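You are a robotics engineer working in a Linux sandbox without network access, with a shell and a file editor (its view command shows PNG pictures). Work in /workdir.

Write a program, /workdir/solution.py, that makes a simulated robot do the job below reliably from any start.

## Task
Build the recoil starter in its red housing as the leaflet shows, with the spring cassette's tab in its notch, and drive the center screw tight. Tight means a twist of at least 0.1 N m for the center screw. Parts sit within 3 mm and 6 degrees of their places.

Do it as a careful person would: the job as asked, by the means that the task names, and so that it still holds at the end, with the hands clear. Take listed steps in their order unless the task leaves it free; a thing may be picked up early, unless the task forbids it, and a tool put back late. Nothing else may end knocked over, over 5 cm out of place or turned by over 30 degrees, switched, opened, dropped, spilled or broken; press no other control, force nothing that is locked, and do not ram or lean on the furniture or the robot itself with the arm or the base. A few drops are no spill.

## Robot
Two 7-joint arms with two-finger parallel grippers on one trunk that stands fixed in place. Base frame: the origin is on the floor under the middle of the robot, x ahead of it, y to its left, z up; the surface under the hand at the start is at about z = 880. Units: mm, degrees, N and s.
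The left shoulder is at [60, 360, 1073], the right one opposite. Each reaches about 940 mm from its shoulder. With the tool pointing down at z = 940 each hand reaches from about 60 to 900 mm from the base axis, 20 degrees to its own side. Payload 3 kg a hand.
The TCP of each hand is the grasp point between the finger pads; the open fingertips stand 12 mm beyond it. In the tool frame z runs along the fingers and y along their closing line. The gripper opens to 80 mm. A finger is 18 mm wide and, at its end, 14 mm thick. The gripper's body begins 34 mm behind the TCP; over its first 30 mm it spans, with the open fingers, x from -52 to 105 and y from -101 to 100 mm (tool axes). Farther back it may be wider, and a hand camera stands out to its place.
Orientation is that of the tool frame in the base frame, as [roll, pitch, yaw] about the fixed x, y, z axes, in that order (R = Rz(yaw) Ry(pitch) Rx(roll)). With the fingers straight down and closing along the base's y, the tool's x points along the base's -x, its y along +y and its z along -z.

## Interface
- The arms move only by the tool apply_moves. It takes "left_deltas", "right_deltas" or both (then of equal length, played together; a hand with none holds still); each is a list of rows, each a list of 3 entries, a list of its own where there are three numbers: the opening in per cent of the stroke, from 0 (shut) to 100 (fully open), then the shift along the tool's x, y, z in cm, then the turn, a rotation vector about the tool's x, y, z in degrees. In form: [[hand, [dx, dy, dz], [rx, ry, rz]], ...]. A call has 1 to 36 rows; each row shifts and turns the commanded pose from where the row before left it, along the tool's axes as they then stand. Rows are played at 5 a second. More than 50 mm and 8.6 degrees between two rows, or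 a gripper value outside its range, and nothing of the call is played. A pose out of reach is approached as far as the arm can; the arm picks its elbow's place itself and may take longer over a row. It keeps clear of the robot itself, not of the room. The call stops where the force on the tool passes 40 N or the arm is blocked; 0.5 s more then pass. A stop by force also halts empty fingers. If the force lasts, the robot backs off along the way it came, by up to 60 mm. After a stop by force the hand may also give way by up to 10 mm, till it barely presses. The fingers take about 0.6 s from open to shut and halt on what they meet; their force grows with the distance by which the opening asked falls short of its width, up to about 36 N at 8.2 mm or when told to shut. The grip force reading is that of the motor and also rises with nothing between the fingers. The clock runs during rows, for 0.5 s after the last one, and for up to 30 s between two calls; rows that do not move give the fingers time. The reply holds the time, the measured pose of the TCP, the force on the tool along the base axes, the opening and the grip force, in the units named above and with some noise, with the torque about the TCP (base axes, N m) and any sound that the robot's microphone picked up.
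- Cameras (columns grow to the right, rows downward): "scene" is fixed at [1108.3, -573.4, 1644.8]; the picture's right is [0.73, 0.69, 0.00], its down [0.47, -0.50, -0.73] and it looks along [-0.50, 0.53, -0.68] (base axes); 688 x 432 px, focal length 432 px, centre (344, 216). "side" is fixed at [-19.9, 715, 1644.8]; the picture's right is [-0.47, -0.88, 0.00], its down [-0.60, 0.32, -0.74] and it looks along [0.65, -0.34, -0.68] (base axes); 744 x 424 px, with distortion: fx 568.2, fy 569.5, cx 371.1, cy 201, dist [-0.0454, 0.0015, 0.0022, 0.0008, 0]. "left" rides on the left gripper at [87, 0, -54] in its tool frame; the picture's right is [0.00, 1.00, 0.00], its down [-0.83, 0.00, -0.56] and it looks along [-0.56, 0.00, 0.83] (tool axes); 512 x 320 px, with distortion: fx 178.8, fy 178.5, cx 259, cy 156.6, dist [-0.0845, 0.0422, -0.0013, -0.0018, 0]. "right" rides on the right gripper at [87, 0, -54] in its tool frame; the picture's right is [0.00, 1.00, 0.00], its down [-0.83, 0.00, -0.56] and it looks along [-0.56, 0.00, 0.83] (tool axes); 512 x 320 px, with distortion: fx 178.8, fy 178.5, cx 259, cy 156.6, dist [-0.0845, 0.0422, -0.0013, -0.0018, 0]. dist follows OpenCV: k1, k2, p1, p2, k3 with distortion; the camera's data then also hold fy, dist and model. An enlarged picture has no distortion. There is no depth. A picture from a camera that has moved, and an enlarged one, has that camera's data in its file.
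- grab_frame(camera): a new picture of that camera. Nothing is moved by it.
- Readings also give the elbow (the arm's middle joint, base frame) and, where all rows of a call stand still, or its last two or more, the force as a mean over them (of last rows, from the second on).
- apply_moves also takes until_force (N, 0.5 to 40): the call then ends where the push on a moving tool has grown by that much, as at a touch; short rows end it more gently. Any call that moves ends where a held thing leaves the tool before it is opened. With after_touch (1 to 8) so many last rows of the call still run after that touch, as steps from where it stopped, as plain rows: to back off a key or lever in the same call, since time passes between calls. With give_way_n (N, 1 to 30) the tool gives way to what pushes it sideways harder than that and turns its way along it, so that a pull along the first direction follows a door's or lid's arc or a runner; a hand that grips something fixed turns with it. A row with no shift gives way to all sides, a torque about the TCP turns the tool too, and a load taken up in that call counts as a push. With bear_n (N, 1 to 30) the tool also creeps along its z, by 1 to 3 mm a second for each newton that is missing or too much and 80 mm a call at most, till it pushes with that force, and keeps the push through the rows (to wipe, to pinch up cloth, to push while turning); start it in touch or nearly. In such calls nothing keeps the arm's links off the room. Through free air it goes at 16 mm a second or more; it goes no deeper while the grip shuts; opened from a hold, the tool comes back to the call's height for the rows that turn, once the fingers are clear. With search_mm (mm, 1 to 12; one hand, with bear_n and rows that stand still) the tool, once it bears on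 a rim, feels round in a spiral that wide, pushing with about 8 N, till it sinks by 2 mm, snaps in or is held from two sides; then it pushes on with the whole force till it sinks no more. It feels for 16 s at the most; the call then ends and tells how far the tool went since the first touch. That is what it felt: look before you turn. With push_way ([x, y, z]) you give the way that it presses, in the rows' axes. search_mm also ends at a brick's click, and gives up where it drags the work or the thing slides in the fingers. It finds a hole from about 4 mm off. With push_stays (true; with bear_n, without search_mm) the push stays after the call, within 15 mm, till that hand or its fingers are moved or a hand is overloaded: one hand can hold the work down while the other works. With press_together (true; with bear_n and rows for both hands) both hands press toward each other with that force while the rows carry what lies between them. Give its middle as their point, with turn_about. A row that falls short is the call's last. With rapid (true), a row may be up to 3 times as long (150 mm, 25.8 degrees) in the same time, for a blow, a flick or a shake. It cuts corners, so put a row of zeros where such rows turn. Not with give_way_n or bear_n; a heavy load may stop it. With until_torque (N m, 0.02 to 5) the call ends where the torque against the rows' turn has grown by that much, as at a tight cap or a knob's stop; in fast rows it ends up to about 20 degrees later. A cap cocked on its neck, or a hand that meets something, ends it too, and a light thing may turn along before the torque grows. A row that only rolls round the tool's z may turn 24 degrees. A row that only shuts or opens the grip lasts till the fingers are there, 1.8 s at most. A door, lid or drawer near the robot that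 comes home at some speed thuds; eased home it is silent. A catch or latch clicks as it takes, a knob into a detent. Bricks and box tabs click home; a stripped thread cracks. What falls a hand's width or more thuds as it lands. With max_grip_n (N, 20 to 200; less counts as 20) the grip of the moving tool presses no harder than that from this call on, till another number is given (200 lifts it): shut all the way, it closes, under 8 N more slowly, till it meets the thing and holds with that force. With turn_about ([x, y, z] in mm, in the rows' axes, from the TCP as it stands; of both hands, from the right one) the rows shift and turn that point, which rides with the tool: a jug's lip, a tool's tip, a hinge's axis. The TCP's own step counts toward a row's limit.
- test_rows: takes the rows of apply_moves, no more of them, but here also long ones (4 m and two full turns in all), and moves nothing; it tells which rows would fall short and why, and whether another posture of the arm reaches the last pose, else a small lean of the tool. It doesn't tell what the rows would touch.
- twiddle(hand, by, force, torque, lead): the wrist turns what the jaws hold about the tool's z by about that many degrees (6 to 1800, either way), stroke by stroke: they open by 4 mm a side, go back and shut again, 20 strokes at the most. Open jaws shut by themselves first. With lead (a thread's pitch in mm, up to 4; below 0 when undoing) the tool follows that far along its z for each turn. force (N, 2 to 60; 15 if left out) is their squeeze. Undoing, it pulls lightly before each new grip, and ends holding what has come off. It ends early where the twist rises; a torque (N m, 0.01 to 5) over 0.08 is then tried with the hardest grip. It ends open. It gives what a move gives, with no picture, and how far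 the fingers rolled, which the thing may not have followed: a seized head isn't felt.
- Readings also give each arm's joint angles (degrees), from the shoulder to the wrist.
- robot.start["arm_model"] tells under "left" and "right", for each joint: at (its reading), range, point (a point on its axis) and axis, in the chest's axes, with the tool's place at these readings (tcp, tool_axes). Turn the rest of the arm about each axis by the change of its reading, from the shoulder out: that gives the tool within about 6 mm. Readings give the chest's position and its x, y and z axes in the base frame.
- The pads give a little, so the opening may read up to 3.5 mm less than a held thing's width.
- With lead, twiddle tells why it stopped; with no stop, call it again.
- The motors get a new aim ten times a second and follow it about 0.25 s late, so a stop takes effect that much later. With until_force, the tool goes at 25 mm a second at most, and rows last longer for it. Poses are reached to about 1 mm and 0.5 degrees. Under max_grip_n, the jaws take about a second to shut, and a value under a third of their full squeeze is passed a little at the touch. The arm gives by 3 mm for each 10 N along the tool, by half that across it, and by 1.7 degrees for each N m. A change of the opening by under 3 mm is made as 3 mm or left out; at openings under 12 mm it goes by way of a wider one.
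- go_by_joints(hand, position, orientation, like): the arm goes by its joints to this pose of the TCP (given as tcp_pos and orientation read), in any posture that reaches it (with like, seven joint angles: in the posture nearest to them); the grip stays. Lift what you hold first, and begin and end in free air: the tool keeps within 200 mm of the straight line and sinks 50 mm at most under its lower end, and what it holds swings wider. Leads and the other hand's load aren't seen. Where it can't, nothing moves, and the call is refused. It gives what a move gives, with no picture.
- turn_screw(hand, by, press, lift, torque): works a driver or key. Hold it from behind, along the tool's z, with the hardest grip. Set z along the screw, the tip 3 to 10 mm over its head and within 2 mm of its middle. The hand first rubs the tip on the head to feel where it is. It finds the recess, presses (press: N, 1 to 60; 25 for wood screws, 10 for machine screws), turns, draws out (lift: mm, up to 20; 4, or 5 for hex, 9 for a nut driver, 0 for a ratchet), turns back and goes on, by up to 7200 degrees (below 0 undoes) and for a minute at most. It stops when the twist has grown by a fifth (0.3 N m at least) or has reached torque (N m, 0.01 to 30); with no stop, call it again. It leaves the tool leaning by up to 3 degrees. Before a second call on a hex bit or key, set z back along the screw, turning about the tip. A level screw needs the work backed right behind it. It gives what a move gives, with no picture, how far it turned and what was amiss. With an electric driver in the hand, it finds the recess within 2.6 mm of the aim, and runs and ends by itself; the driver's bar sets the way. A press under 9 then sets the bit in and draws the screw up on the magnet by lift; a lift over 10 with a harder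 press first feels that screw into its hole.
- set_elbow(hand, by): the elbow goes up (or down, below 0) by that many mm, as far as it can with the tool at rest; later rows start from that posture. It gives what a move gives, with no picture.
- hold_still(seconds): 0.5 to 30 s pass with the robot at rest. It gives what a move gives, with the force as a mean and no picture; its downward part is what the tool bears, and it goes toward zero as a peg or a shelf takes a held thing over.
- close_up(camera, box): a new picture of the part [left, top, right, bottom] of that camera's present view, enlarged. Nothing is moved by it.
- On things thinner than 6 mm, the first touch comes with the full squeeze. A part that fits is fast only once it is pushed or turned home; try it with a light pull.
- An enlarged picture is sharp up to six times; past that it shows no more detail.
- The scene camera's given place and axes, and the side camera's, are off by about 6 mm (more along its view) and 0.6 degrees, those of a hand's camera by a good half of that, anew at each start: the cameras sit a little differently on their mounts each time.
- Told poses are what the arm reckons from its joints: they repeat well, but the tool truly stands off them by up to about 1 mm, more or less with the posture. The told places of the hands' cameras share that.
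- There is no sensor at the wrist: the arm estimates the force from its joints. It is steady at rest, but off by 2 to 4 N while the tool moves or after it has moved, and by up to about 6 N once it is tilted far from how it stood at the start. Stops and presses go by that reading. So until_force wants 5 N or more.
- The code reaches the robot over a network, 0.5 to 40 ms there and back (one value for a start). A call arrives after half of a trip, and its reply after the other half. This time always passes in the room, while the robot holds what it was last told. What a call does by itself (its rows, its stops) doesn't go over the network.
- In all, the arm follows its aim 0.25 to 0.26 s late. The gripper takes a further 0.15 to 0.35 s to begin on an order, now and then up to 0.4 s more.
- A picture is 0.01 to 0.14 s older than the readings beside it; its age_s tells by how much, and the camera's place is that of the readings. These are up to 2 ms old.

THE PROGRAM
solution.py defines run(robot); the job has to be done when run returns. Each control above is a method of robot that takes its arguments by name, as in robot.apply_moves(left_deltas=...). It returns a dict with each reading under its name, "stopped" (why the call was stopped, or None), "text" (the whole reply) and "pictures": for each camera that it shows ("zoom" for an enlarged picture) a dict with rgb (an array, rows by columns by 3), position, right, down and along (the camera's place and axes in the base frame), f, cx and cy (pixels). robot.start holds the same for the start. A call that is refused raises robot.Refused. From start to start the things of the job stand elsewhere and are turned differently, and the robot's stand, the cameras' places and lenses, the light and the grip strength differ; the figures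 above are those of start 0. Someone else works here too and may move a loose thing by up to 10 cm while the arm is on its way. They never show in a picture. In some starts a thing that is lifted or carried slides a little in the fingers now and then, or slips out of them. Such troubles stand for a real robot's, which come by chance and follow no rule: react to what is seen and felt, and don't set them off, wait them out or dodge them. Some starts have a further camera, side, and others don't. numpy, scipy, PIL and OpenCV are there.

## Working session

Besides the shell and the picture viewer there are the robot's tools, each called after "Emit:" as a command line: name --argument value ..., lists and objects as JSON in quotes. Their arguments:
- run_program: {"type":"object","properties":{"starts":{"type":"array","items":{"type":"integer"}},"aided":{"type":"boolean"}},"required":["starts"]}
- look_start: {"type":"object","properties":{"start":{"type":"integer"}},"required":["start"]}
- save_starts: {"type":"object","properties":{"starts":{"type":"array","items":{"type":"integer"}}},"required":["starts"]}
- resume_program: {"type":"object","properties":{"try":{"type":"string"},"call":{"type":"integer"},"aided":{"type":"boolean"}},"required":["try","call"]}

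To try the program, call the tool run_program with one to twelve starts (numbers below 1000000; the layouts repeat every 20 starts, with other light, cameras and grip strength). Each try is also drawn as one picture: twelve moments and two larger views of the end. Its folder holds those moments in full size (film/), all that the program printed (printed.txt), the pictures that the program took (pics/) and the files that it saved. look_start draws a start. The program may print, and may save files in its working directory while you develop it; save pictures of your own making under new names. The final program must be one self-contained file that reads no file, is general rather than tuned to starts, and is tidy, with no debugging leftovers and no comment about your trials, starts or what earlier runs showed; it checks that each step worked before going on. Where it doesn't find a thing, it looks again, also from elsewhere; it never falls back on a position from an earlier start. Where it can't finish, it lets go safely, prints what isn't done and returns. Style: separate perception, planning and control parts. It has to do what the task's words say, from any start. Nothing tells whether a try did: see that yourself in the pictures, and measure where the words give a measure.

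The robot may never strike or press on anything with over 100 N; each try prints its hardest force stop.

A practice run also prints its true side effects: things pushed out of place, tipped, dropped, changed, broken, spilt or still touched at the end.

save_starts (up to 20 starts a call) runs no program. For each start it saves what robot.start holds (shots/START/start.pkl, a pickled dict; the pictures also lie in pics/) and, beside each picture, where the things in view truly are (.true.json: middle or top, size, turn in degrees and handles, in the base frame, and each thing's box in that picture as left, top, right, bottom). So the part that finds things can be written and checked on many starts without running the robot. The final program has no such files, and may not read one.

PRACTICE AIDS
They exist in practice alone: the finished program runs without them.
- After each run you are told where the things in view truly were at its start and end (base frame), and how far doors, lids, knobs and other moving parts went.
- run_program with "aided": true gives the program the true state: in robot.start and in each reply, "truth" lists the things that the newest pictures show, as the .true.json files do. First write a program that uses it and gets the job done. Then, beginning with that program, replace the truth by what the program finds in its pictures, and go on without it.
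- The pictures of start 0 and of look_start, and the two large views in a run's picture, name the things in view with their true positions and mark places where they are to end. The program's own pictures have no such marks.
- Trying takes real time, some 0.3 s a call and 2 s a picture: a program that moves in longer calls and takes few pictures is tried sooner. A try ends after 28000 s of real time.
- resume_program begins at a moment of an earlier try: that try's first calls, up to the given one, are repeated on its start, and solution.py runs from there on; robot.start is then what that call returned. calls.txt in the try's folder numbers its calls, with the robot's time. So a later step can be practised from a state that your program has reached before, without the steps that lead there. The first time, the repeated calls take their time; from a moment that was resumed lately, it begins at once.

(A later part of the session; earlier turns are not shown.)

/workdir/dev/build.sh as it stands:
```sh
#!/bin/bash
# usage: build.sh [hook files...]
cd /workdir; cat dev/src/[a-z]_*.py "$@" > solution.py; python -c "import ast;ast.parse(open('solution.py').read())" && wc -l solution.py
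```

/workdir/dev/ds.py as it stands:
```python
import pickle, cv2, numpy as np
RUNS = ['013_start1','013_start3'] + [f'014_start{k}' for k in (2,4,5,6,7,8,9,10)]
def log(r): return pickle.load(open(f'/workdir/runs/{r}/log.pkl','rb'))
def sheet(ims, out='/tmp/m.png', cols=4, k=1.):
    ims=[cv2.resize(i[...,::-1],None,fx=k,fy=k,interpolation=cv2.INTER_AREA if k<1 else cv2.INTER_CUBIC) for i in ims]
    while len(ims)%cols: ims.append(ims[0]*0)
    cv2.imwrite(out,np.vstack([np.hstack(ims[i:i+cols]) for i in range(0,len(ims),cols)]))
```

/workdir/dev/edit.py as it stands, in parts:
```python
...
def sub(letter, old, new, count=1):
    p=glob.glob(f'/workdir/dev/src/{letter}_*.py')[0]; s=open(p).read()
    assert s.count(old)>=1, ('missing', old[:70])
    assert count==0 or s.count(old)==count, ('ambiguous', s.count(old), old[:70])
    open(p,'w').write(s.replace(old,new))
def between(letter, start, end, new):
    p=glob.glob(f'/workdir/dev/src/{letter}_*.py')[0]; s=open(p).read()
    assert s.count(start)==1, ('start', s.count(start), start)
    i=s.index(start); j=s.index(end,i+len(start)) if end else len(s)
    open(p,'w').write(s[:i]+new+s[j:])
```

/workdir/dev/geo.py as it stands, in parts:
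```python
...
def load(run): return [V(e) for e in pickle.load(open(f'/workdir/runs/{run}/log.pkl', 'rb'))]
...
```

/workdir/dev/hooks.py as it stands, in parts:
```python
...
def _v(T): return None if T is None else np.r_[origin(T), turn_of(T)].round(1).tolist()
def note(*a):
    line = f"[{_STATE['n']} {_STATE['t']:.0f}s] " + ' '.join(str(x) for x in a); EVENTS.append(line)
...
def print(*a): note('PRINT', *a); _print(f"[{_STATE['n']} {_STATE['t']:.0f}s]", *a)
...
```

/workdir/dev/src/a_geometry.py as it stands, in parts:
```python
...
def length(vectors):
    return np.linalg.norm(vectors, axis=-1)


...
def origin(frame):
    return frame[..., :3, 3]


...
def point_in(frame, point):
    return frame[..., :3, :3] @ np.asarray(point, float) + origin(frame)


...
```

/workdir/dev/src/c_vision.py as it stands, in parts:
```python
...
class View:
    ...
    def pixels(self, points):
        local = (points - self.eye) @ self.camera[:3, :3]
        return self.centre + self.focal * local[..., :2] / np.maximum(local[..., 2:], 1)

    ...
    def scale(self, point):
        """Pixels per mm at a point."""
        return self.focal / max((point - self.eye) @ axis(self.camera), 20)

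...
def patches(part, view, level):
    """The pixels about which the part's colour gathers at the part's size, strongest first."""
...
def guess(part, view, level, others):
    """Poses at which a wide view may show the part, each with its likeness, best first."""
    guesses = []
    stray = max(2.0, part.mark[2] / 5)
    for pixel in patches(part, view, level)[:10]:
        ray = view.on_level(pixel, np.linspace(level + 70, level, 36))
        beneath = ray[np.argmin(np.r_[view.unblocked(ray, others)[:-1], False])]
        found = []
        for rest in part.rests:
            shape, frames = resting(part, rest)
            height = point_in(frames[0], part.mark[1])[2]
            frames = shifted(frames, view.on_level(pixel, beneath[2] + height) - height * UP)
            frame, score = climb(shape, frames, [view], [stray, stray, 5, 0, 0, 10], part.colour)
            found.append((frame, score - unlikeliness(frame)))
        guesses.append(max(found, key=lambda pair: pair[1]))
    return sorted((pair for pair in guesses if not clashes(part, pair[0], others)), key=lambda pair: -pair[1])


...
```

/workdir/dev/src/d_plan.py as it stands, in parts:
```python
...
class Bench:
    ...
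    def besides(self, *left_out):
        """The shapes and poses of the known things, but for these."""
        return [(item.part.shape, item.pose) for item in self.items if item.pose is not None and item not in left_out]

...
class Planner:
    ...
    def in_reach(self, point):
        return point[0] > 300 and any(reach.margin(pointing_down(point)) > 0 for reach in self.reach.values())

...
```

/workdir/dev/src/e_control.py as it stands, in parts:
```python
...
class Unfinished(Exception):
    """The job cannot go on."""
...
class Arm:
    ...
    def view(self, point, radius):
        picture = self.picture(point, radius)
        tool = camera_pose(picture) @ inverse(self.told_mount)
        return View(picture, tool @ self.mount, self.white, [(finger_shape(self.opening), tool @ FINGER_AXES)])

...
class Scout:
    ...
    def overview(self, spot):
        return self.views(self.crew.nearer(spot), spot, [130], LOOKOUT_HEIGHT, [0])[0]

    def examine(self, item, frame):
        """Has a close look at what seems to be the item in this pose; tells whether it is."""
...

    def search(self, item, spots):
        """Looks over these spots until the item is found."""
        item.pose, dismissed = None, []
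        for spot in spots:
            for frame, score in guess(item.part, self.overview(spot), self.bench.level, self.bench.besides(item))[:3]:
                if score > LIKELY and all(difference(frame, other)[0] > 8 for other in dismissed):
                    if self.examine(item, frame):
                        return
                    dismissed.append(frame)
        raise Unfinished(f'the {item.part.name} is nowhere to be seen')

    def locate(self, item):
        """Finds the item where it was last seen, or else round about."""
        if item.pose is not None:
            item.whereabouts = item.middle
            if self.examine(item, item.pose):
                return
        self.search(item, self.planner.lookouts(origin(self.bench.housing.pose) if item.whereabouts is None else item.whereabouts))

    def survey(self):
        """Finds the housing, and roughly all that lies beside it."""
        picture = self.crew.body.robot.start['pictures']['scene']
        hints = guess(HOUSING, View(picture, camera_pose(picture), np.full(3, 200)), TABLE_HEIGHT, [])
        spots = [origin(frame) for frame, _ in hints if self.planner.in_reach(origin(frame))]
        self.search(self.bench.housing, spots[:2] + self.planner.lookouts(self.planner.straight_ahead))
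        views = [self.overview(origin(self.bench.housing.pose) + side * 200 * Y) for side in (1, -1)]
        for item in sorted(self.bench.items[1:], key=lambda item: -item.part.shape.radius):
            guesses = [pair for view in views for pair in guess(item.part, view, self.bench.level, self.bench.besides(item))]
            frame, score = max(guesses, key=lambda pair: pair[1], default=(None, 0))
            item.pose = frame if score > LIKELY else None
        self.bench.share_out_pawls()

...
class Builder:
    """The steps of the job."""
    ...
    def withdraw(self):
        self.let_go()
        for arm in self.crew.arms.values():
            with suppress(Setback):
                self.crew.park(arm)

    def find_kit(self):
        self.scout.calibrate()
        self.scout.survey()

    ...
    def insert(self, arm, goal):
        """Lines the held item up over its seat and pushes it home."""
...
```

```bash
cd /workdir; cat dev/hooks.py dev/lib.py dev/edit.py; ls runs/015_start2 runs/015_start2/* | head -40; cat runs/015_start2/events.txt | head -120
```

```text
# ---- dev hooks ----
import pickle, time, traceback
np.set_printoptions(suppress=True, linewidth=190, precision=1)
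LOG = []; EVENTS = []; _STATE = {'t': 0, 'n': 0}
def _v(T): return None if T is None else np.r_[origin(T), turn_of(T)].round(1).tolist()
def note(*a):
    line = f"[{_STATE['n']} {_STATE['t']:.0f}s] " + ' '.join(str(x) for x in a); EVENTS.append(line)
def _wrap(owner, name, after):
    old = getattr(owner, name) if isinstance(owner, type) else owner[name]
    def new(*a, **k):
        t0 = time.process_time()
        r = old(*a, **k); after(r, time.process_time() - t0, *a, **k); return r
    if isinstance(owner, type): setattr(owner, name, new)
    else: owner[name] = new
def _call(r, dt, body, control, **k):
    _STATE['t'] = r.get('time_s', _STATE['t']); _STATE['n'] += 1
    extra = [l[:130] for l in r['text'].split('\n') if not l.startswith(('left_', 'right_', 'chest', 'time_s', 'left joints', 'right joints'))]
    if extra and control != 'close_up': note('   !', control, extra)
    if control == 'close_up': _STATE['truth'] = [t for t in r.get('truth', []) if 'size' in t]
_wrap(Body, 'call', _call)
def _view(v, dt, arm, point, radius):
    import sys
    f = sys._getframe(2); tags = []
    while f and len(tags) < 8:
        if f.f_code.co_name not in ('new', '<listcomp>', 'views'): tags.append(f.f_code.co_name)
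        f = f.f_back
    v.index = len(LOG)
    LOG.append(dict(jpg=cv2.imencode('.png', v.rgb.astype(np.uint8))[1], f=v.focal, centre=v.centre, camera=v.camera, white=v.white, tool=v.blinds[0][1] @ inverse(FINGER_AXES), opening=arm.opening,
                    side=arm.side, tags=tags, truth=_STATE.get('truth'), n=_STATE['n'], point=point, held=arm.hold and (arm.hold.item.part.name, arm.hold.frame)))
_wrap(Arm, 'view', _view)
_NAMES = {id(s): p.name + k for p in (HOUSING, CASSETTE, REEL, COLLAR, PAWL, PLATE, SCREW, DRIVER) for s, k in ((p.shape, ''), (p.standing, '*')) if s}
FITS = []
def _fitnote(kind):
    def after(r, dt, what, views, frame, others, *a, **k):
        import sys
        if kind == 'refine' and sys._getframe(2).f_code.co_name in ('track', 'identify', 'respun'): return
        name = what.name if isinstance(what, Part) else _NAMES[id(what)]
        FITS.append(dict(kind=kind, name=name, views=[v.index for v in views], frame=frame, others=[(_NAMES.get(id(s)), f) for s, f in others], args=a, pose=r.pose, support=r.support, caller=sys._getframe(2).f_code.co_name))
        note(f'  #{len(FITS) - 1}', kind, name, sys._getframe(2).f_code.co_name, f'sup {r.support:.2f}', _v(r.pose), 'd', np.r_[origin(r.pose) - origin(frame), turn_of(r.pose @ inverse(frame))], f'{dt:.1f}s')
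    return after
for _k in ('identify', 'track', 'refine'): _wrap(globals(), _k, _fitnote(_k))
_wrap(globals(), 'guess', lambda r, dt, part, view, *a: note('  guess', part.name, getattr(view, 'index', 'scene'), [(origin(f).round().tolist(), round(float(tilt_of(f))), round(float(s), 2)) for f, s in r[:3]], f'{dt:.1f}s'))
_wrap(globals(), 'calibrate', lambda r, dt, *a: note('calibrate', f'sup {r[2]:.2f}', r[1], _v(inverse(a[2]) @ r[0]), f'{dt:.1f}s'))
_wrap(Planner, 'transfer', lambda r, dt, pl, item, *a, **k: note('plan', item.part.name, r and (r.side, _v(r.grasp), round(float(r.cost), 1), 'twist', pl.reach[r.side].twist(item.pose @ r.grasp).round(), pl.reach[r.side].twist(r.goal @ r.grasp).round()), f'{dt:.1f}s'))
_wrap(Arm, 'settle', lambda r, dt, arm, tool, point=FINGERTIP * UP: note('    settled', point_in(arm.pose, point) - point_in(tool, point), turn_of(arm.pose @ inverse(tool))))
_wrap(Arm, 'grip', lambda r, dt, arm, gap: gap == 0 and note('    grip', arm.opening))
_wrap(Arm, 'play', lambda r, dt, arm, rows, **k: 'bear_n' in k and note('    torque', arm.torque, 'yaw', azimuth(axis(arm.pose)).round(), 'tip', origin(arm.pose @ arm.hold.frame)))
_wrap(Builder, 'stroke', lambda r, dt, b, arm: note('STROKE', r, arm.torque, origin(arm.pose @ arm.hold.frame)))
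_wrap(Builder, 'insert', lambda r, dt, b, arm, goal: note('INSERTED', arm.hold.item.part.name, origin(arm.pose @ arm.hold.frame) - origin(arm.hold.item.goal(arm.pose @ arm.hold.frame)), arm.reading('force')))
_wrap(Item, 'sits', lambda r, dt, item: note('SITS', item.part.name, r, _v(inverse(item.goal(item.pose)) @ item.pose)))
_print = print
def print(*a): note('PRINT', *a); _print(f"[{_STATE['n']} {_STATE['t']:.0f}s]", *a)
_run = run
def run(robot):
    try: _run(robot)
    except Exception: note(traceback.format_exc()); _print(traceback.format_exc()[-900:])
    finally:
        pickle.dump(dict(views=LOG, fits=FITS), open('log.pkl', 'wb')); open('events.txt', 'w').write('\n'.join(EVENTS) + '\n')
import sys, os, pickle, glob
os.chdir('/workdir'); sys.path.insert(0,'/workdir/dev')
for _f in sorted(glob.glob('dev/src/[a-z]_*.py')): exec(compile(open(_f).read(),_f,'exec'))
from ds import RUNS, log, sheet
np.set_printoptions(suppress=True, linewidth=190, precision=2)
_a=np.degrees(np.arcsin(.5628)); _r=np.radians(_a)
MOUNT=np.eye(4); MOUNT[:3,3]=[86.6,0,-53.6]; MOUNT[:3,:3]=np.array([[0,1,0],[-np.cos(_r),0,-np.sin(_r)],[-np.sin(_r),0,np.cos(_r)]]).T
def draw(view, items, others=(), k=1., gain=1.):
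    im=cv2.resize(np.clip(view.rgb*gain,0,255).astype(np.uint8),None,fx=k,fy=k,interpolation=cv2.INTER_CUBIC)
    for shape,frame in items:
        p,_=visible_contours(shape,frame,view,others)
        for u in view.pixels(placed(frame,p)): cv2.circle(im,tuple(int(a) for a in np.clip((u*k-.5)*16,-1e5,1e5)),14,(0,255,0),-1,cv2.LINE_AA,4)
    return im
def vec(T): return np.r_[origin(T),turn_of(T)]
def calib(L,h):
    E=[e for e in L if e['tag']=='finger' and e['hand']==h]
    S=[(finger_shape(e['last'][h+'_opening']),View(e['pic'],MOUNT)) for e in E]
    g=np.arange(-10,10.1,1); F=pose(np.array(list(itertools.product(g,g,g))))@FINGER_AXES
    sc=sum(likeness(s,F,v,1,None,2) for s,v in S)/3; T=F[sc.argmax()]
    f=fit(S,T,[5,5,5,.35,.35,.35],pivot=point_in(inverse(T),origin(MOUNT)),reaches=(1,.6,.4,.3,.3))
    mount=FINGER_AXES@inverse(f.pose)@MOUNT
    s,v=S[2]; p=np.array([[sg*(9+11.8),z,8.74] for sg in(-1,1) for z in range(-3,8)])
    white=np.median(v.lookup(cv2.GaussianBlur(v.rgb,(0,0),2),v.pixels(placed(f.pose,p))),0)+8
    return mount,white
def tool_of(e): return camera_pose(e['pic'])@inverse(MOUNT)
def mkview(e,cal):
    h=e['hand']; T=tool_of(e); v=View(e['pic'],T@cal[h][0],cal[h][1],[(finger_shape(e['last'][h+'_opening']),T@FINGER_AXES)]); v.tool=T; v.e=e; return v
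def rect(v,c,z,half,n=600,gain=1):
    g=np.linspace(-half,half,n); Yy,Xx=np.meshgrid(g,g)
    uv=v.pixels(np.stack([c[0]-Xx,c[1]-Yy,0*Xx+z],-1)).astype(np.float32)-.5
    return np.clip(cv2.remap(v.rgb,uv,None,cv2.INTER_CUBIC)*gain,0,255).astype(np.uint8)
SHAPES={p.name+k:s for p in (HOUSING,CASSETTE,REEL,COLLAR,PAWL,PLATE,SCREW,DRIVER) for s,k in ((p.shape,''),(p.standing,'*')) if s}
PARTS={p.name:p for p in (HOUSING,CASSETTE,REEL,COLLAR,PAWL,PLATE,SCREW,DRIVER)}
class Run:
    def __init__(s,name):
        s.name=name; d=pickle.load(open(f'runs/{name}/log.pkl','rb')); s.views,s.fits=d['views'],d['fits']
    def view(s,i):
        e=s.views[i]; v=View(dict(rgb=cv2.imdecode(e['jpg'],1),f=e['f'],cx=e['centre'][0],cy=e['centre'][1]),e['camera'],e['white'],[(finger_shape(e['opening']),e['tool']@FINGER_AXES)]); v.e=e; v.index=i; return v
    def args(s,k):
        f=s.fits[k]; return (PARTS if f['kind']=='identify' else SHAPES)[f['name']],[s.view(i) for i in f['views']],f['frame'],[(SHAPES[n],T) for n,T in f['others'] if n]
    def show(s,k,T=None,gain=1.3):
        f=s.fits[k]; what,V,_,O=s.args(k); T=f['pose'] if T is None else T
        return [draw(v,[(what.at_rest(T) if isinstance(what,Part) else what,T)],O,gain=gain) for v in V]
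def truth(e,name): return [(t['centre'],t['yaw'],t['tilt']) for t in e['truth'] or [] if name in t['name']]
import glob
def sub(letter, old, new, count=1):
    p=glob.glob(f'/workdir/dev/src/{letter}_*.py')[0]; s=open(p).read()
    assert s.count(old)>=1, ('missing', old[:70])
    assert count==0 or s.count(old)==count, ('ambiguous', s.count(old), old[:70])
    open(p,'w').write(s.replace(old,new))
def between(letter, start, end, new):
    p=glob.glob(f'/workdir/dev/src/{letter}_*.py')[0]; s=open(p).read()
    assert s.count(start)==1, ('start', s.count(start), start)
    i=s.index(start); j=s.index(end,i+len(start)) if end else len(s)
    open(p,'w').write(s[:i]+new+s[j:])
runs/015_start2/calls.txt
runs/015_start2/events.txt
runs/015_start2/film.png
runs/015_start2/log.pkl
runs/015_start2/printed.txt
runs/015_start2/solution.py

runs/015_start2:
calls.txt
events.txt
film
film.png
log.pkl
pics
printed.txt
solution.py

runs/015_start2/film:
00_0s.png
01_25s.png
02_58s.png
03_92s.png
04_117s.png
05_151s.png
06_204s.png
07_254s.png
08_315s.png
09_441s.png
10_676s.png
11_825s.png

runs/015_start2/pics:
000_left.json
000_left.png
000_right.json
000_right.png
000_scene.json
000_scene.png
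000_side.json
000_side.png
[6 6s] calibrate sup 0.86 [145.5 153.5 163. ] [2.2, 1.0, -3.7, 0.3, -0.2, -0.0] 0.6s
[12 11s] calibrate sup 0.90 [175.5 187.  190.5] [0.5, 4.0, -6.2, 0.3, -0.0, -0.1] 0.5s
[12 11s]   guess housing scene [([780.0, -32.0, 880.0], 0, 0.51), ([762.0, 877.0, 887.0], 0, 0.06)] 0.2s
[14 15s]   guess housing 0 [([768.0, -21.0, 888.0], 0, 0.5)] 0.1s
[21 21s]   #0 identify housing examine sup 0.92 [768.4, -20.8, 888.4, 0.0, 0.3, 119.9] d [  0.2  -0.3  -0.1   0.    0.3 120.5] 0.7s
[27 33s]   guess screwdriver 3 [] 0.0s
[27 33s]   guess screwdriver 4 [([692.0, -350.0, 894.0], 87, 0.67), ([679.0, -35.0, 891.0], 87, 0.39)] 0.1s
[27 33s]   guess rope reel 3 [([768.0, 162.0, 889.0], 0, 0.77)] 0.1s
[27 33s]   guess rope reel 4 [([677.0, -198.0, 917.0], 0, 0.11)] 0.1s
[27 33s]   guess spring cassette 3 [([789.0, 272.0, 888.0], 0, 0.67), ([733.0, 167.0, 909.0], 0, 0.23)] 0.1s
[27 33s]   guess spring cassette 4 [] 0.0s
[27 33s]   guess friction plate 3 [([1014.0, 420.0, 876.0], 0, 0.29), ([941.0, 29.0, 884.0], 0, 0.24)] 0.1s
[27 33s]   guess friction plate 4 [([845.0, -302.0, 881.0], 0, 0.67), ([946.0, -131.0, 887.0], 0, 0.24), ([770.0, -219.0, 887.0], 0, 0.13)] 0.2s
[27 33s]   guess pawl 3 [([908.0, 378.0, 887.0], 90, 0.46), ([907.0, 414.0, 878.0], 0, 0.43), ([946.0, 40.0, 876.0], 0, 0.38)] 0.5s
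[27 33s]   guess pawl 4 [([765.0, -220.0, 893.0], 0, 0.75), ([763.0, -172.0, 897.0], 0, 0.65), ([928.0, -68.0, 888.0], 0, 0.44)] 0.7s
[27 33s]   guess pawl 3 [([908.0, 378.0, 887.0], 90, 0.46), ([907.0, 414.0, 878.0], 0, 0.43), ([946.0, 40.0, 876.0], 0, 0.38)] 0.5s
[27 33s]   guess pawl 4 [([762.0, -220.0, 902.0], 0, 0.76), ([763.0, -172.0, 897.0], 0, 0.65), ([928.0, -68.0, 888.0], 0, 0.44)] 0.7s
[27 33s]   guess friction collar 3 [([685.0, 174.0, 894.0], 90, 0.67), ([683.0, 274.0, 886.0], 90, 0.48), ([939.0, 413.0, 882.0], 0, 0.28)] 0.5s
[27 33s]   guess friction collar 4 [([838.0, -211.0, 888.0], 0, 0.69), ([696.0, -317.0, 885.0], 90, 0.47), ([695.0, -262.0, 907.0], 90, 0.42)] 0.5s
[27 33s]   guess center screw 3 [([944.0, 415.0, 874.0], 0, 0.6), ([825.0, 29.0, 873.0], 0, 0.59), ([685.0, 167.0, 886.0], 80, 0.44)] 0.6s
[27 33s]   guess center screw 4 [([779.0, -275.0, 867.0], 0, 0.61), ([692.0, -337.0, 889.0], 80, 0.32), ([692.0, -328.0, 909.0], 80, 0.31)] 0.6s
[32 46s]   #1 identify spring cassette examine sup 0.73 [787.7, 271.7, 888.8, -0.0, -0.1, 54.3] d [-0.9 -0.8  0.8  0.  -0.1 -1.2] 0.5s
[32 46s] plan spring cassette ('left', [-0.7, 0.4, 17.5, 45.3, 169.2, -2.0], 9.9, 'twist', np.float64(32.0), np.float64(-2.0)) 1.2s
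[35 52s]   #2 track spring cassette take sup 0.73 [787.5, 272.1, 889.0, -0.1, 0.4, 54.0] d [-0.2  0.4  0.2 -0.2  0.4 -0.3] 0.1s
[37 54s]     settled [-0.1 -0.1 -0.3] [ 0.  -0.1 -0.1]
[40 59s]     grip 55.0
[45 66s]   #3 track spring cassette measure_held sup 0.75 [767.9, -20.4, 948.4, -0.5, 0.1, -0.1] d [-0.9  0.3  0.4 -0.4 -0.1 -0.2] 0.2s
[45 66s]   #4 refine housing refit_base sup 0.92 [767.5, -20.2, 889.1, 0.0, 0.0, -0.0] d [-0.9  0.6  0.7  0.2 -0.1  0.1] 0.1s
[50 70s]     settled [-0.1 -0.1  0.3] [-0.1 -0.  -0.1]
[51 78s] INSERTED spring cassette [0.5 0.  0.3] [-5.2, 1.1, 5.1]
[61 92s]   #5 refine housing refit_base sup 0.92 [768.8, -20.8, 888.3, -0.2, 0.2, -0.0] d [ 1.2 -0.5 -0.8 -0.2  0.2  0. ] 0.2s
[61 92s]   #6 track spring cassette inspect sup 0.80 [769.4, -20.5, 893.5, 0.4, -0.7, 1.7] d [ 0.1  0.2 -0.1  0.8 -0.9  1.8] 0.5s
[61 92s] SITS spring cassette True [0.6, 0.2, 0.2, 0.6, -1.0, 1.7]
[66 100s]   #7 identify rope reel examine sup 0.86 [767.6, 161.8, 889.2, -0.1, 0.0, 20.3] d [-0.3 -0.   0.3 -0.1 -0.   1. ] 0.5s
[66 100s] plan rope reel ('left', [-0.7, 0.2, 28.5, 22.8, 173.5, -1.0], 3.2, 'twist', np.float64(21.0), np.float64(13.0)) 2.3s
[69 106s]   #8 track rope reel take sup 0.90 [767.9, 162.1, 889.0, -0.1, -0.1, 20.7] d [ 0.3  0.2 -0.1  0.1 -0.1  0.4] 0.1s
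[75 112s]     settled [ 0.1 -0.2 -0.1] [-0.  -0.1  0.1]
[78 117s]     grip 55.8
[83 122s]   #9 track rope reel measure_held sup 0.87 [769.2, -19.3, 947.8, -0.1, -0.4, 0.5] d [ 0.1  0.3 -0.3 -0.1 -0.5  0.2] 0.3s
[83 122s]   #10 refine housing refit_base sup 0.93 [768.2, -20.3, 888.7, -0.0, 0.1, 0.1] d [-0.6  0.4  0.5  0.1 -0.1  0.2] 0.1s
[89 127s]     settled [-0.4  0.3  0.1] [ 0.1  0.1 -0.2]
[90 134s] INSERTED rope reel [ 0.5 -0.1  0.4] [-2.0, 0.1, 3.2]
[100 148s]   #11 refine housing refit_base sup 0.91 [768.7, -20.9, 888.3, -0.2, 0.2, 0.0] d [ 0.5 -0.5 -0.5 -0.2  0.1 -0.1] 0.2s
[100 148s]   #12 track rope reel inspect sup 0.86 [769.0, -21.2, 903.6, 0.0, -0.1, -0.4] d [-0.2 -0.2 -0.1  0.  -0.2 -0.4] 0.4s
[100 148s] SITS rope reel True [0.3, -0.4, 0.3, 0.3, -0.3, -0.4]
[104 153s]   #13 identify friction collar examine sup 0.83 [838.0, -211.0, 888.6, -0.1, 0.1, -0.0] d [ 0.1 -0.3  0.5 -0.   0.1 11.3] 0.6s
[104 153s] plan friction collar ('right', [0.0, 0.0, 14.5, 0.0, 180.0, 0.0], 1.8, 'twist', np.float64(11.0), np.float64(26.0)) 1.3s
[107 158s]   #14 track friction collar take sup 0.89 [838.2, -211.2, 888.4, -0.0, 0.2, -0.0] d [ 0.2 -0.2 -0.2  0.1  0.1 -0. ] 0.1s
[113 164s]     settled [-0.2 -0.5 -0.4] [ 0.   0.  -0.2]
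[116 169s]     grip 21.8
[121 175s]   #15 track friction collar measure_held sup 0.91 [769.9, -21.5, 947.4, 0.3, -0.3, -0.0] d [ 0.7 -0.6  0.5  0.3 -0.4 -0. ] 0.2s
[121 175s]   #16 refine housing refit_base sup 0.91 [768.8, -21.0, 888.4, -0.1, 0.1, -0.0] d [ 0.  -0.2  0.1  0.2 -0.1 -0. ] 0.1s
[122 176s]     settled [ 0.2 -0.1  0.2] [0.1 0.  0. ]
[123 180s]    ! apply_moves ["stopped in row 14 (right hand): the force on the tool changed by as much as was asked; the commanded pose now lies on the row's li"]
[123 180s] INSERTED friction collar [ 0.4 -0.1  0.7] [0.0, 1.4, 2.4]
[132 187s]   #17 refine housing refit_base sup 0.88 [768.7, -20.8, 888.3, -0.2, 0.2, 0.0] d [-0.   0.3 -0.  -0.1  0.1  0.1] 0.2s
[132 187s]   #18 track friction collar inspect sup 0.80 [768.6, -20.8, 926.4, -0.6, 0.2, -0.0] d [-0.6  0.1 -0.6 -0.7  0.3  0. ] 0.5s
[132 187s] SITS friction collar True [-0.3, -0.1, 0.1, -0.4, 0.0, -0.0]
[136 192s]   #19 identify pawl examine sup 0.38 [780.7, -219.3, 902.0, -7.9, -126.8, 127.1] d [  15.4    0.6    9.2    8.5  126.9 -127.2] 1.3s
[138 195s]   guess pawl 34 [([765.0, -170.0, 893.0], 0, 0.66), ([930.0, -67.0, 887.0], 0, 0.44), ([986.0, -153.0, 874.0], 0, 0.41)] 0.8s
[142 199s]   #20 identify pawl examine sup 0.99 [762.1, -172.8, 901.3, 0.0, 0.0, -0.4] d [-3.  -2.5  8.7  0.   0.   0.3] 1.2s
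[142 199s] plan pawl ('right', [10.2, -2.1, 13.5, 115.7, -137.9, -0.0], 5.6, 'twist', np.float64(-65.0), np.float64(-55.0)) 1.3s
[145 205s]   #21 track pawl* take sup 1.00 [762.1, -171.3, 900.9, 0.2, -0.1, -0.3] d [ 0.   1.5 -0.4  0.2 -0.1  0.2] 0.1s
[149 209s]     settled [-0.1  0.2  0.3] [-0.2 -0.2 -0.2]
[152 214s]     grip 28.9
[158 219s]   #22 track pawl measure_held sup 0.96 [760.7, -40.8, 941.9, -0.3, 0.3, 0.6] d [-0.3 -0.5  0.8 -0.1  0.5  0.9] 0.2s
[158 219s]   #23 refine rope reel refit_base sup 0.86 [769.1, -20.0, 903.5, 0.1, -0.0, -0.8] d [ 0.   1.1 -0.1  0.1  0.1 -0.3] 0.1s
[159 220s]     settled [-0.1 -0.   0.2] [-0.2 -0.1 -0.1]
[160 223s] INSERTED pawl [0.6 0.5 0.3] [-0.5, -0.2, 6.0]
[169 230s]   #24 refine rope reel refit_base sup 0.75 [769.3, -20.6, 903.4, 0.0, -0.3, 0.2] d [ 0.3 -0.6 -0.1 -0.1 -0.2  1. ] 0.1s
[169 230s]   #25 track pawl* inspect sup 0.92 [761.7, -39.2, 926.1, 0.3, -0.3, -2.2] d [ 0.2 -0.2 -0.3  0.3 -0.2 -1.3] 0.3s
[169 230s] SITS pawl True [0.6, 0.4, -0.1, 0.3, -0.0, -2.4]
[173 235s]   #26 identify pawl examine sup 0.99 [762.3, -220.6, 901.3, 0.0, -0.0, -0.4] d [ 0.4 -0.1 -0.6  0.  -0.  -0. ] 1.2s
[173 235s] plan pawl ('right', [10.2, -2.1, 13.5, 137.9, 115.7, 0.0], 6.6, 'twist', np.float64(111.0), np.float64(-53.0)) 1.3s
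[176 242s]   #27 track pawl* take sup 0.97 [760.6, -221.3, 900.9, -0.1, -0.0, -0.3] d [-1.7 -0.7 -0.4 -0.2  0.   0.1] 0.1s
[182 247s]     settled [-0.4  0.   0.1] [-0.3 -0.1 -0.2]
[185 252s]     grip 28.9
[192 265s]   #28 track pawl measure_held sup 0.96 [777.1, -0.7, 942.8, -0.9, 0.6, -179.6] d [-0.7  1.1  0.7  0.5  0.9  0.5] 0.2s
[192 265s]   #29 refine rope reel refit_base sup 0.80 [768.9, -19.6, 903.3, 0.1, -0.1, -0.0] d [-0.5  1.  -0.2  0.1  0.1 -0.3] 0.1s
[197 270s]     settled [-0.2 -0.1  0.1] [-0.1  0.1 -0. ]
[198 272s] INSERTED pawl [0.  0.  0.2] [-0.2, 0.7, 6.6]
[207 280s]   #30 refine rope reel refit_base sup 0.74 [768.8, -20.7, 903.6, -0.2, -0.1, -0.9] d [-0.1 -1.   0.4 -0.3  0.1 -0.9] 0.1s
[207 280s]   #31 track pawl* inspect sup 0.93 [776.9, -1.8, 926.2, -0.0, -0.3, 179.8] d [ 0.  -0.  -0.5  0.1  0.1 -0.1] 0.3s
[207 280s] SITS pawl True [0.3, 0.0, -0.1, -0.4, -0.0, 0.7]
[211 285s]   #32 identify friction plate examine sup 0.73 [839.7, -300.7, 888.3, 0.1, 0.1, 0.0] d [-5.1  1.7  7.5  0.1  0.1  6.9] 0.6s
[211 285s] plan friction plate ('right', [0.0, 0.0, 17.0, 0.0, 180.0, 0.0], 2.7, 'twist', np.float64(4.0), np.float64(26.0)) 1.5s
[214 290s]   #33 track friction plate take sup 0.81 [839.4, -301.0, 888.6, 0.1, 0.3, 0.0] d [-0.3 -0.3  0.3 -0.   0.2  0. ] 0.1s
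[215 291s]     settled [ 0.1 -0.1  0.2] [-0.1 -0.1 -0.3]
[218 296s]     grip 25.0
[223 302s]   #34 track friction plate measure_held sup 0.86 [770.8, -20.9, 945.6, -0.5, -0.3, -0.1] d [ 2.5 -0.2 -1.2 -0.1 -0.3  0. ] 0.2s
[223 302s]   #35 refine housing refit_base sup 0.93 [768.6, -21.0, 888.3, -0.0, 0.1, -0.1] d [ 0.2 -0.7  0.   0.1 -0.  -0.1] 0.1s
[229 308s]     settled [-0.1 -0.5  0.2] [-0.1 -0.1  0. ]
[230 310s]    ! apply_moves ["stopped in row 8 (right hand): the force on the tool changed by as much as was asked; the commanded pose now lies on the row's lin"]
[233 311s]   #36 track friction plate measure_held sup 0.84 [769.2, -20.6, 947.1, -0.0, -0.0, -0.1] d [ 0.   0.5  0.3 -0.   0.1 -0. ] 0.2s
[233 311s]   #37 refine housing refit_base sup 0.94 [768.4, -20.8, 888.7, -0.0, 0.2, -0.1] d [-0.2  0.3  0.4  0.   0.  -0. ] 0.1s
[234 312s]     settled [-0.1  0.1 -0.4] [-0.1 -0.1  0. ]
[235 315s]    ! apply_moves ["stopped in row 8 (right hand): the force on the tool changed by as much as was asked; the commanded pose now lies on the row's lin"]
[235 315s] INSERTED friction plate [ 1.5 -0.2  1.4] [-0.5, 1.2, 1.4]
[243 321s]   #38 refine housing refit_base sup 0.94 [768.1, -20.9, 888.1, -0.3, 0.2, -0.1] d [-0.3 -0.1 -0.6 -0.2  0.   0. ] 0.2s
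[243 321s]   #39 track friction plate inspect sup 0.74 [768.7, -20.8, 936.6, 0.0, -1.5, -0.1] d [-1.1  0.2 -0.9  0.1 -1.3  0. ] 0.4s
[243 321s] SITS friction plate True [0.4, -0.2, 0.5, 0.3, -1.7, -0.0]
[247 327s]   #40 identify center screw examine sup 0.36 [781.8, -283.3, 870.4, -0.0, 0.0, -0.0] d [ 2.4 -8.2  3.9 -0.   0.   4.9] 0.7s
[249 329s]   guess center screw 66 [([777.0, -269.0, 870.0], 0, 0.63), ([694.0, -267.0, 907.0], 80, 0.31), ([693.0, -314.0, 883.0], 80, 0.25)] 0.6s
[253 333s]   #41 identify center screw examine sup 0.97 [767.7, -271.0, 892.4, -0.0, 0.0, -0.0] d [-9.1 -1.6 22.2 -0.   0.  -4.7] 0.7s
[253 333s] plan center screw ('right', [0.0, 0.0, 22.5, 0.0, 180.0, 0.0], 2.2, 'twist', np.float64(7.0), np.float64(26.0)) 2.7s
[256 339s]   #42 track center screw* take sup 0.83 [768.1, -271.1, 892.4, -0.1, 0.1, -0.0] d [ 0.4 -0.   0.  -0.1  0.1 -0. ] 0.1s
[261 343s]     settled [-0.1  0.1  0.5] [-0.1 -0.2  0.1]
[264 348s]     grip 10.1
[270 355s]   #43 track center screw measure_held sup 0.86 [769.2, -20.1, 953.6, -0.0, -3.2, 0.3] d [ 1.5  0.5 -0.6 -0.1 -1.5 -0. ] 0.2s
[270 355s]   #44 refine friction plate refit_base sup 0.76 [769.0, -21.3, 935.8, 0.1, -0.9, -0.1] d [ 0.3 -0.5 -0.8  0.   0.6  0. ] 0.0s
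[276 361s]     settled [ 0.  -0.1 -0.4] [0.2 0.2 0.1]
[277 363s] INSERTED center screw [ 0.1  0.1 -0.2] [-2.0, -0.5, 5.0]
[286 371s]   #45 refine friction plate refit_base sup 0.77 [767.5, -21.4, 936.4, -0.1, -0.3, -0.1] d [-1.4 -0.2  0.6 -0.2  0.6 -0. ] 0.1s
[286 371s]   #46 track center screw* inspect sup 0.87 [767.9, -21.0, 939.6, 0.3, -0.1, 0.4] d [ 0.3  0.3  0.4 -0.1  0.9  0. ] 0.3s
[286 371s] SITS center screw True [0.4, 0.4, 0.2, 0.4, 0.2, -0.0]
[293 378s]     settled [-0.4 -0.4 -0.2] [-0.   0.1  0.1]
[295 440s]    ! twiddle ['fingers rolled: 1000.0', 'strokes: 7']
[302 448s]   #47 refine friction plate refit_base sup 0.65 [768.0, -21.5, 936.8, 0.2, -0.4, -0.1] d [ 0.5 -0.   0.4  0.3 -0.1  0. ] 0.1s
[302 448s]   #48 track center screw* inspect sup 0.74 [768.3, -21.5, 937.3, -1.0, -0.2, 0.4] d [-0.1 -0.5 -0.2 -1.3 -0.1 -0. ] 0.3s
[308 454s]     settled [ 0.1 -0.  -0.2] [ 0.   0.2 -0.2]
```

```bash
cd /workdir; cat > /tmp/e.py <<'EOF'
import sys; sys.path.insert(0,'/workdir/dev')
from edit import *
sub('c','''    stray = max(2.0, part.mark[2] / 5)
    for pixel in patches(part, view, level)[:10]:
        ray =''','''    stray = max(2.0, part.mark[2] / 5)
    twins = [point_in(frame, part.mark[1]) for shape, frame in others if shape is part.shape]
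    for pixel in patches(part, view, level)[:10]:
        if any(length(view.pixels(twin) - pixel) < 0.7 * part.mark[2] * view.scale(twin) for twin in twins):
            continue
        ray =''')
between('e','    def search(self, item, spots):','    def locate(self, item):','''    def pick_out(self, item, views):
        """Examines what looks most like the item in these wide views; tells whether it was found."""
        guesses = [pair for view in views for pair in guess(item.part, view, self.bench.level, self.bench.besides(item))
                   if pair[1] > LIKELY and self.planner.in_reach(origin(pair[0]))]
        return any(self.examine(item, frame) for frame, _ in sorted(guesses, key=lambda pair: -pair[1])[:3])

    def search(self, item, spots):
        """Looks over these spots until the item is found."""
        item.pose = None
        if not any(self.pick_out(item, [self.overview(spot)]) for spot in spots):
            raise Unfinished(f'the {item.part.name} is nowhere to be seen')

''')
sub('e','''"""Finds the housing, and roughly all that lies beside it."""''','''"""Finds the housing, and then what lies beside it, from large to small."""''')
sub('e','''            guesses = [pair for view in views for pair in guess(item.part, view, self.bench.level, self.bench.besides(item))]
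            frame, score = max(guesses, key=lambda pair: pair[1], default=(None, 0))
            item.pose = frame if score > LIKELY else None
''','''            self.pick_out(item, views)
''')
EOF
python /tmp/e.py
cat > /tmp/x2.py <<'EOF'

def _exp(robot):
    b = Builder(robot); s = b.scout
    b.find_kit()
    note('SURVEY', [(i.part.name, _v(i.pose)) for i in b.bench.items])
    views = [s.overview(origin(b.bench.housing.pose) + o) for o in ((0, 200, 0), (0, -200, 0), (-150, 0, 0))]
    for item in (b.bench.collar, b.bench.pawls[0], b.bench.screw, b.bench.plate):
        true = item.pose; seen = [true]
        G = sorted([p for v in views for p in guess(item.part, v, b.bench.level, b.bench.besides(item))], key=lambda p: -p[1])
        n = 0
        for f, sc in G:
            m = lambda T: point_in(T, item.part.shape.middle)
            if sc > LIKELY and all(length((m(f) - m(o))[:2]) > 25 for o in seen) and n < 5:
                seen.append(f); n += 1
                note('FALSE', item.part.name, round(float(sc), 2), b.planner.in_reach(origin(f)), s.examine(item, f)); item.pose = true
    b.withdraw()
_run = _exp
EOF
dev/build.sh dev/hooks.py /tmp/x2.py
python - <<'EOF'
import pickle,numpy as np
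s=pickle.load(open('/workdir/shots/0/start.pkl','rb'))
np.set_printoptions(suppress=True,precision=2,linewidth=160)
for side in ('left','right'):
    m=s['arm_model'][side]
    print(side)
    for k in m: print(k, np.array(m[k]).round(2).tolist())
EOF
```

```text
1724 solution.py
left
at [18.69, -1.62, 4.9, 103.55, 0.19, 78.13, 23.4]
range [[-164.0, 164.0], [-99.0, 99.0], [-164.0, 164.0], [6.0, 174.0], [-164.0, 164.0], [-33.0, 179.0], [-209.0, 119.0]]
point [[60.0, 360.0, 0.0], [60.0, 360.0, 0.0], [51.5, 362.9, 315.9], [127.1, 329.9, 318.2], [487.1, 172.7, 319.5], [487.1, 172.7, 319.5], [567.6, 137.5, 212.4]]
axis [[0.0, 0.0, -1.0], [0.32, 0.95, 0.0], [0.03, -0.01, -1.0], [0.4, 0.92, 0.0], [-0.9, 0.39, 0.21], [0.4, 0.92, -0.0], [0.0, 0.0, 1.0]]Traceback (most recent call last):
  File "<stdin>", line 7, in <module>
numpy._core._exceptions._UFuncOutputCastingError: Cannot cast ufunc 'multiply' output from dtype('float64') to dtype('bool') with casting rule 'same_kind'
```

Emit:
run_program --starts '[11,12]' --aided true

```text
start 11: the program ran to its end; ended at 195 s after 130 calls; force stops 0; side effects: none; picture: runs/017_start11/film.png
truly, at the start (base frame, mm): spring cassette middle [785.0, 268.0, 894.0], turned -35.0 degrees; rope reel middle [768.0, 162.0, 902.0], turned -70.0 degrees; starter pawl middle [772.0, -172.0, 902.0], turned -90.0 degrees; starter pawl middle [772.0, -220.0, 902.0], turned -90.0 degrees; friction collar middle [838.0, -210.0, 894.0], turned -90.0 degrees; friction plate middle [840.0, -300.0, 894.0], turned -90.0 degrees; center screw middle [768.0, -270.0, 902.0], turned -90.0 degrees; cross screwdriver middle [694.0, -248.0, 904.0], turned -90.0 degrees; maple block middle [770.0, -590.0, 915.0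], turned 100.0 degrees; starter housing middle [777.0, -1.0, 915.0], turned -90.0 degrees; starter job board middle [768.0, -20.0, 903.0], turned -90.0 degrees
truly, at the end (base frame, mm): spring cassette middle [785.0, 268.0, 894.0], turned -35.0 degrees; rope reel middle [768.0, 162.0, 902.0], turned -70.0 degrees; starter pawl middle [772.0, -172.0, 902.0], turned -90.0 degrees; starter pawl middle [772.0, -220.0, 902.0], turned -90.0 degrees; friction collar middle [838.0, -210.0, 894.0], turned -90.0 degrees; friction plate middle [840.0, -300.0, 894.0], turned -90.0 degrees; center screw middle [768.0, -270.0, 902.0], turned -90.0 degrees; starter housing middle [777.0, -1.0, 915.0], turned -90.0 degrees; tire inflator pressure dial middle [922.0, 5.0, 940.0], turned to 0.0 degrees (shut 0.0, open 120.0); starter job board middle [768.0, -20.0, 903.0], turned -90.0 degrees; tire inflator start button middle [929.0, -50.0, 928.0], slid to -0.0 (shut 0.0, open 4.0); tire inflator middle [988.0, -50.0, 961.0], turned -90.0 degrees; cross screwdriver middle [694.0, -248.0, 904.0], turned -90.0 degrees; tire inflator air chuck middle [990.0, -130.0, 1022.0], turned -90.0 degrees; tennis ball middle [1100.0, 220.0, 992.0], turned 140.0 degrees; ball pressurizer middle [1100.0, 240.0, 989.0], turned 90.0 degrees
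truly, parts that move: measuring drawer slides from 0 (shut) to 352 (open) mm: 0 at the start, 0 to 0 on the way, 0 at the end; tire inflator pressure dial turns from 0 (shut) to 120 (open) degrees: 0 at the start, 0 to 0 on the way, 0 at the end; tire inflator start button slides from 0 (shut) to 4 (open) mm: -0 at the start, -0 to -0 on the way, -0 at the end; locks drawer slides from 0 (shut) to 352 (open) mm: 0 at the start, 0 to 0 on the way, 0 at the end; bronze bushing slides from 0 (shut) to 17 (open) mm: 0 at the start, 0 to 0 on the way, 0 at the end; hydraulic press ram slides from 0 (shut) to 70 (open) mm: 0 at the start, 0 to 0 on the way, 0 at the end; pulley bearing slides from 0 (shut) to 13 (open) mm: 0 at the start, 0 to 0 on the way, 0 at the end
Traceback (most recent call last):
  File "solution.py", line 1704, in run
    try: _run(robot)
         ~~~~^^^^^^^
  File "solution.py", line 1720, in _exp
    if sc > LIKELY and all(length((m(f) - m(o))[:2]) > 25 for o in seen) and n < 5:
                       ~~~^^^^^^^^^^^^^^^^^^^^^^^^^^^^^^^^^^^^^^^^^^^^^^
  File "solution.py", line 1720, in <genexpr>
    if sc > LIKELY and all(length((m(f) - m(o))[:2]) > 25 for o in seen) and n < 5:
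                                          ~^^^
  File "solution.py", line 1719, in <lambda>
    m = lambda T: point_in(T, item.part.shape.middle)
                  ~~~~~~~~^^^^^^^^^^^^^^^^^^^^^^^^^^^
  File "solution.py", line 87, in point_in
    return frame[..., :3, :3] @ np.asarray(point, float) + origin(frame)
           ~~~~~^^^^^^^^^^^^^
TypeError: 'NoneType' object is not subscriptable

start 12: the program ran to its end; ended at 236 s after 147 calls; force stops 0; side effects: none; picture: runs/017_start12/film.png
truly, at the start (base frame, mm): spring cassette middle [785.0, 268.0, 894.0], turned -35.0 degrees; rope reel middle [768.0, 162.0, 902.0], turned -70.0 degrees; starter pawl middle [772.0, -172.0, 902.0], turned -90.0 degrees; starter pawl middle [772.0, -220.0, 902.0], turned -90.0 degrees; friction collar middle [838.0, -210.0, 894.0], turned -90.0 degrees; friction plate middle [840.0, -300.0, 894.0], turned -90.0 degrees; cross screwdriver middle [694.0, -248.0, 904.0], turned -90.0 degrees; starter housing middle [777.0, -1.0, 915.0], turned -90.0 degrees; starter job board middle [768.0, -20.0, 903.0], turned -90.0 degrees; maple block middle [770.0, -590.0, 915.0], turned 100.0 degrees
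truly, at the end (base frame, mm): spring cassette middle [785.0, 268.0, 894.0], turned -35.0 degrees; rope reel middle [768.0, 162.0, 902.0], turned -70.0 degrees; starter pawl middle [772.0, -172.0, 902.0], turned -90.0 degrees; starter pawl middle [772.0, -220.0, 902.0], turned -90.0 degrees; friction collar middle [838.0, -210.0, 894.0], turned -90.0 degrees; friction plate middle [840.0, -300.0, 894.0], turned -90.0 degrees; cross screwdriver middle [694.0, -248.0, 904.0], turned -90.0 degrees; starter leaflet middle [508.0, 596.0, 1013.0], turned -107.0 degrees; maple block middle [770.0, -590.0, 915.0], turned 100.0 degrees; starter job board middle [768.0, -20.0, 903.0], turned -90.0 degrees; starter housing middle [777.0, -1.0, 915.0], turned -90.0 degrees
truly, parts that move: measuring drawer slides from 0 (shut) to 352 (open) mm: 0 at the start, 0 to 0 on the way, 0 at the end; spanners drawer slides from 0 (shut) to 352 (open) mm: 0 at the start, 0 to 0 on the way, 0 at the end; tire inflator pressure dial turns from 0 (shut) to 120 (open) degrees: 0 at the start, 0 to 0 on the way, 0 at the end; tire inflator start button slides from 0 (shut) to 4 (open) mm: -0 at the start, -0 to -0 on the way, -0 at the end; locks drawer slides from 0 (shut) to 352 (open) mm: 0 at the start, 0 to 0 on the way, 0 at the end; hydraulic press ram slides from 0 (shut) to 70 (open) mm: 0 at the start, 0 to 0 on the way, 0 at the end; bronze bushing slides from 0 (shut) to 17 (open) mm: 0 at the start, 0 to 0 on the way, 0 at the end; pulley bearing slides from 0 (shut) to 13 (open) mm: 0 at the start, 0 to 0 on the way, 0 at the end
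```

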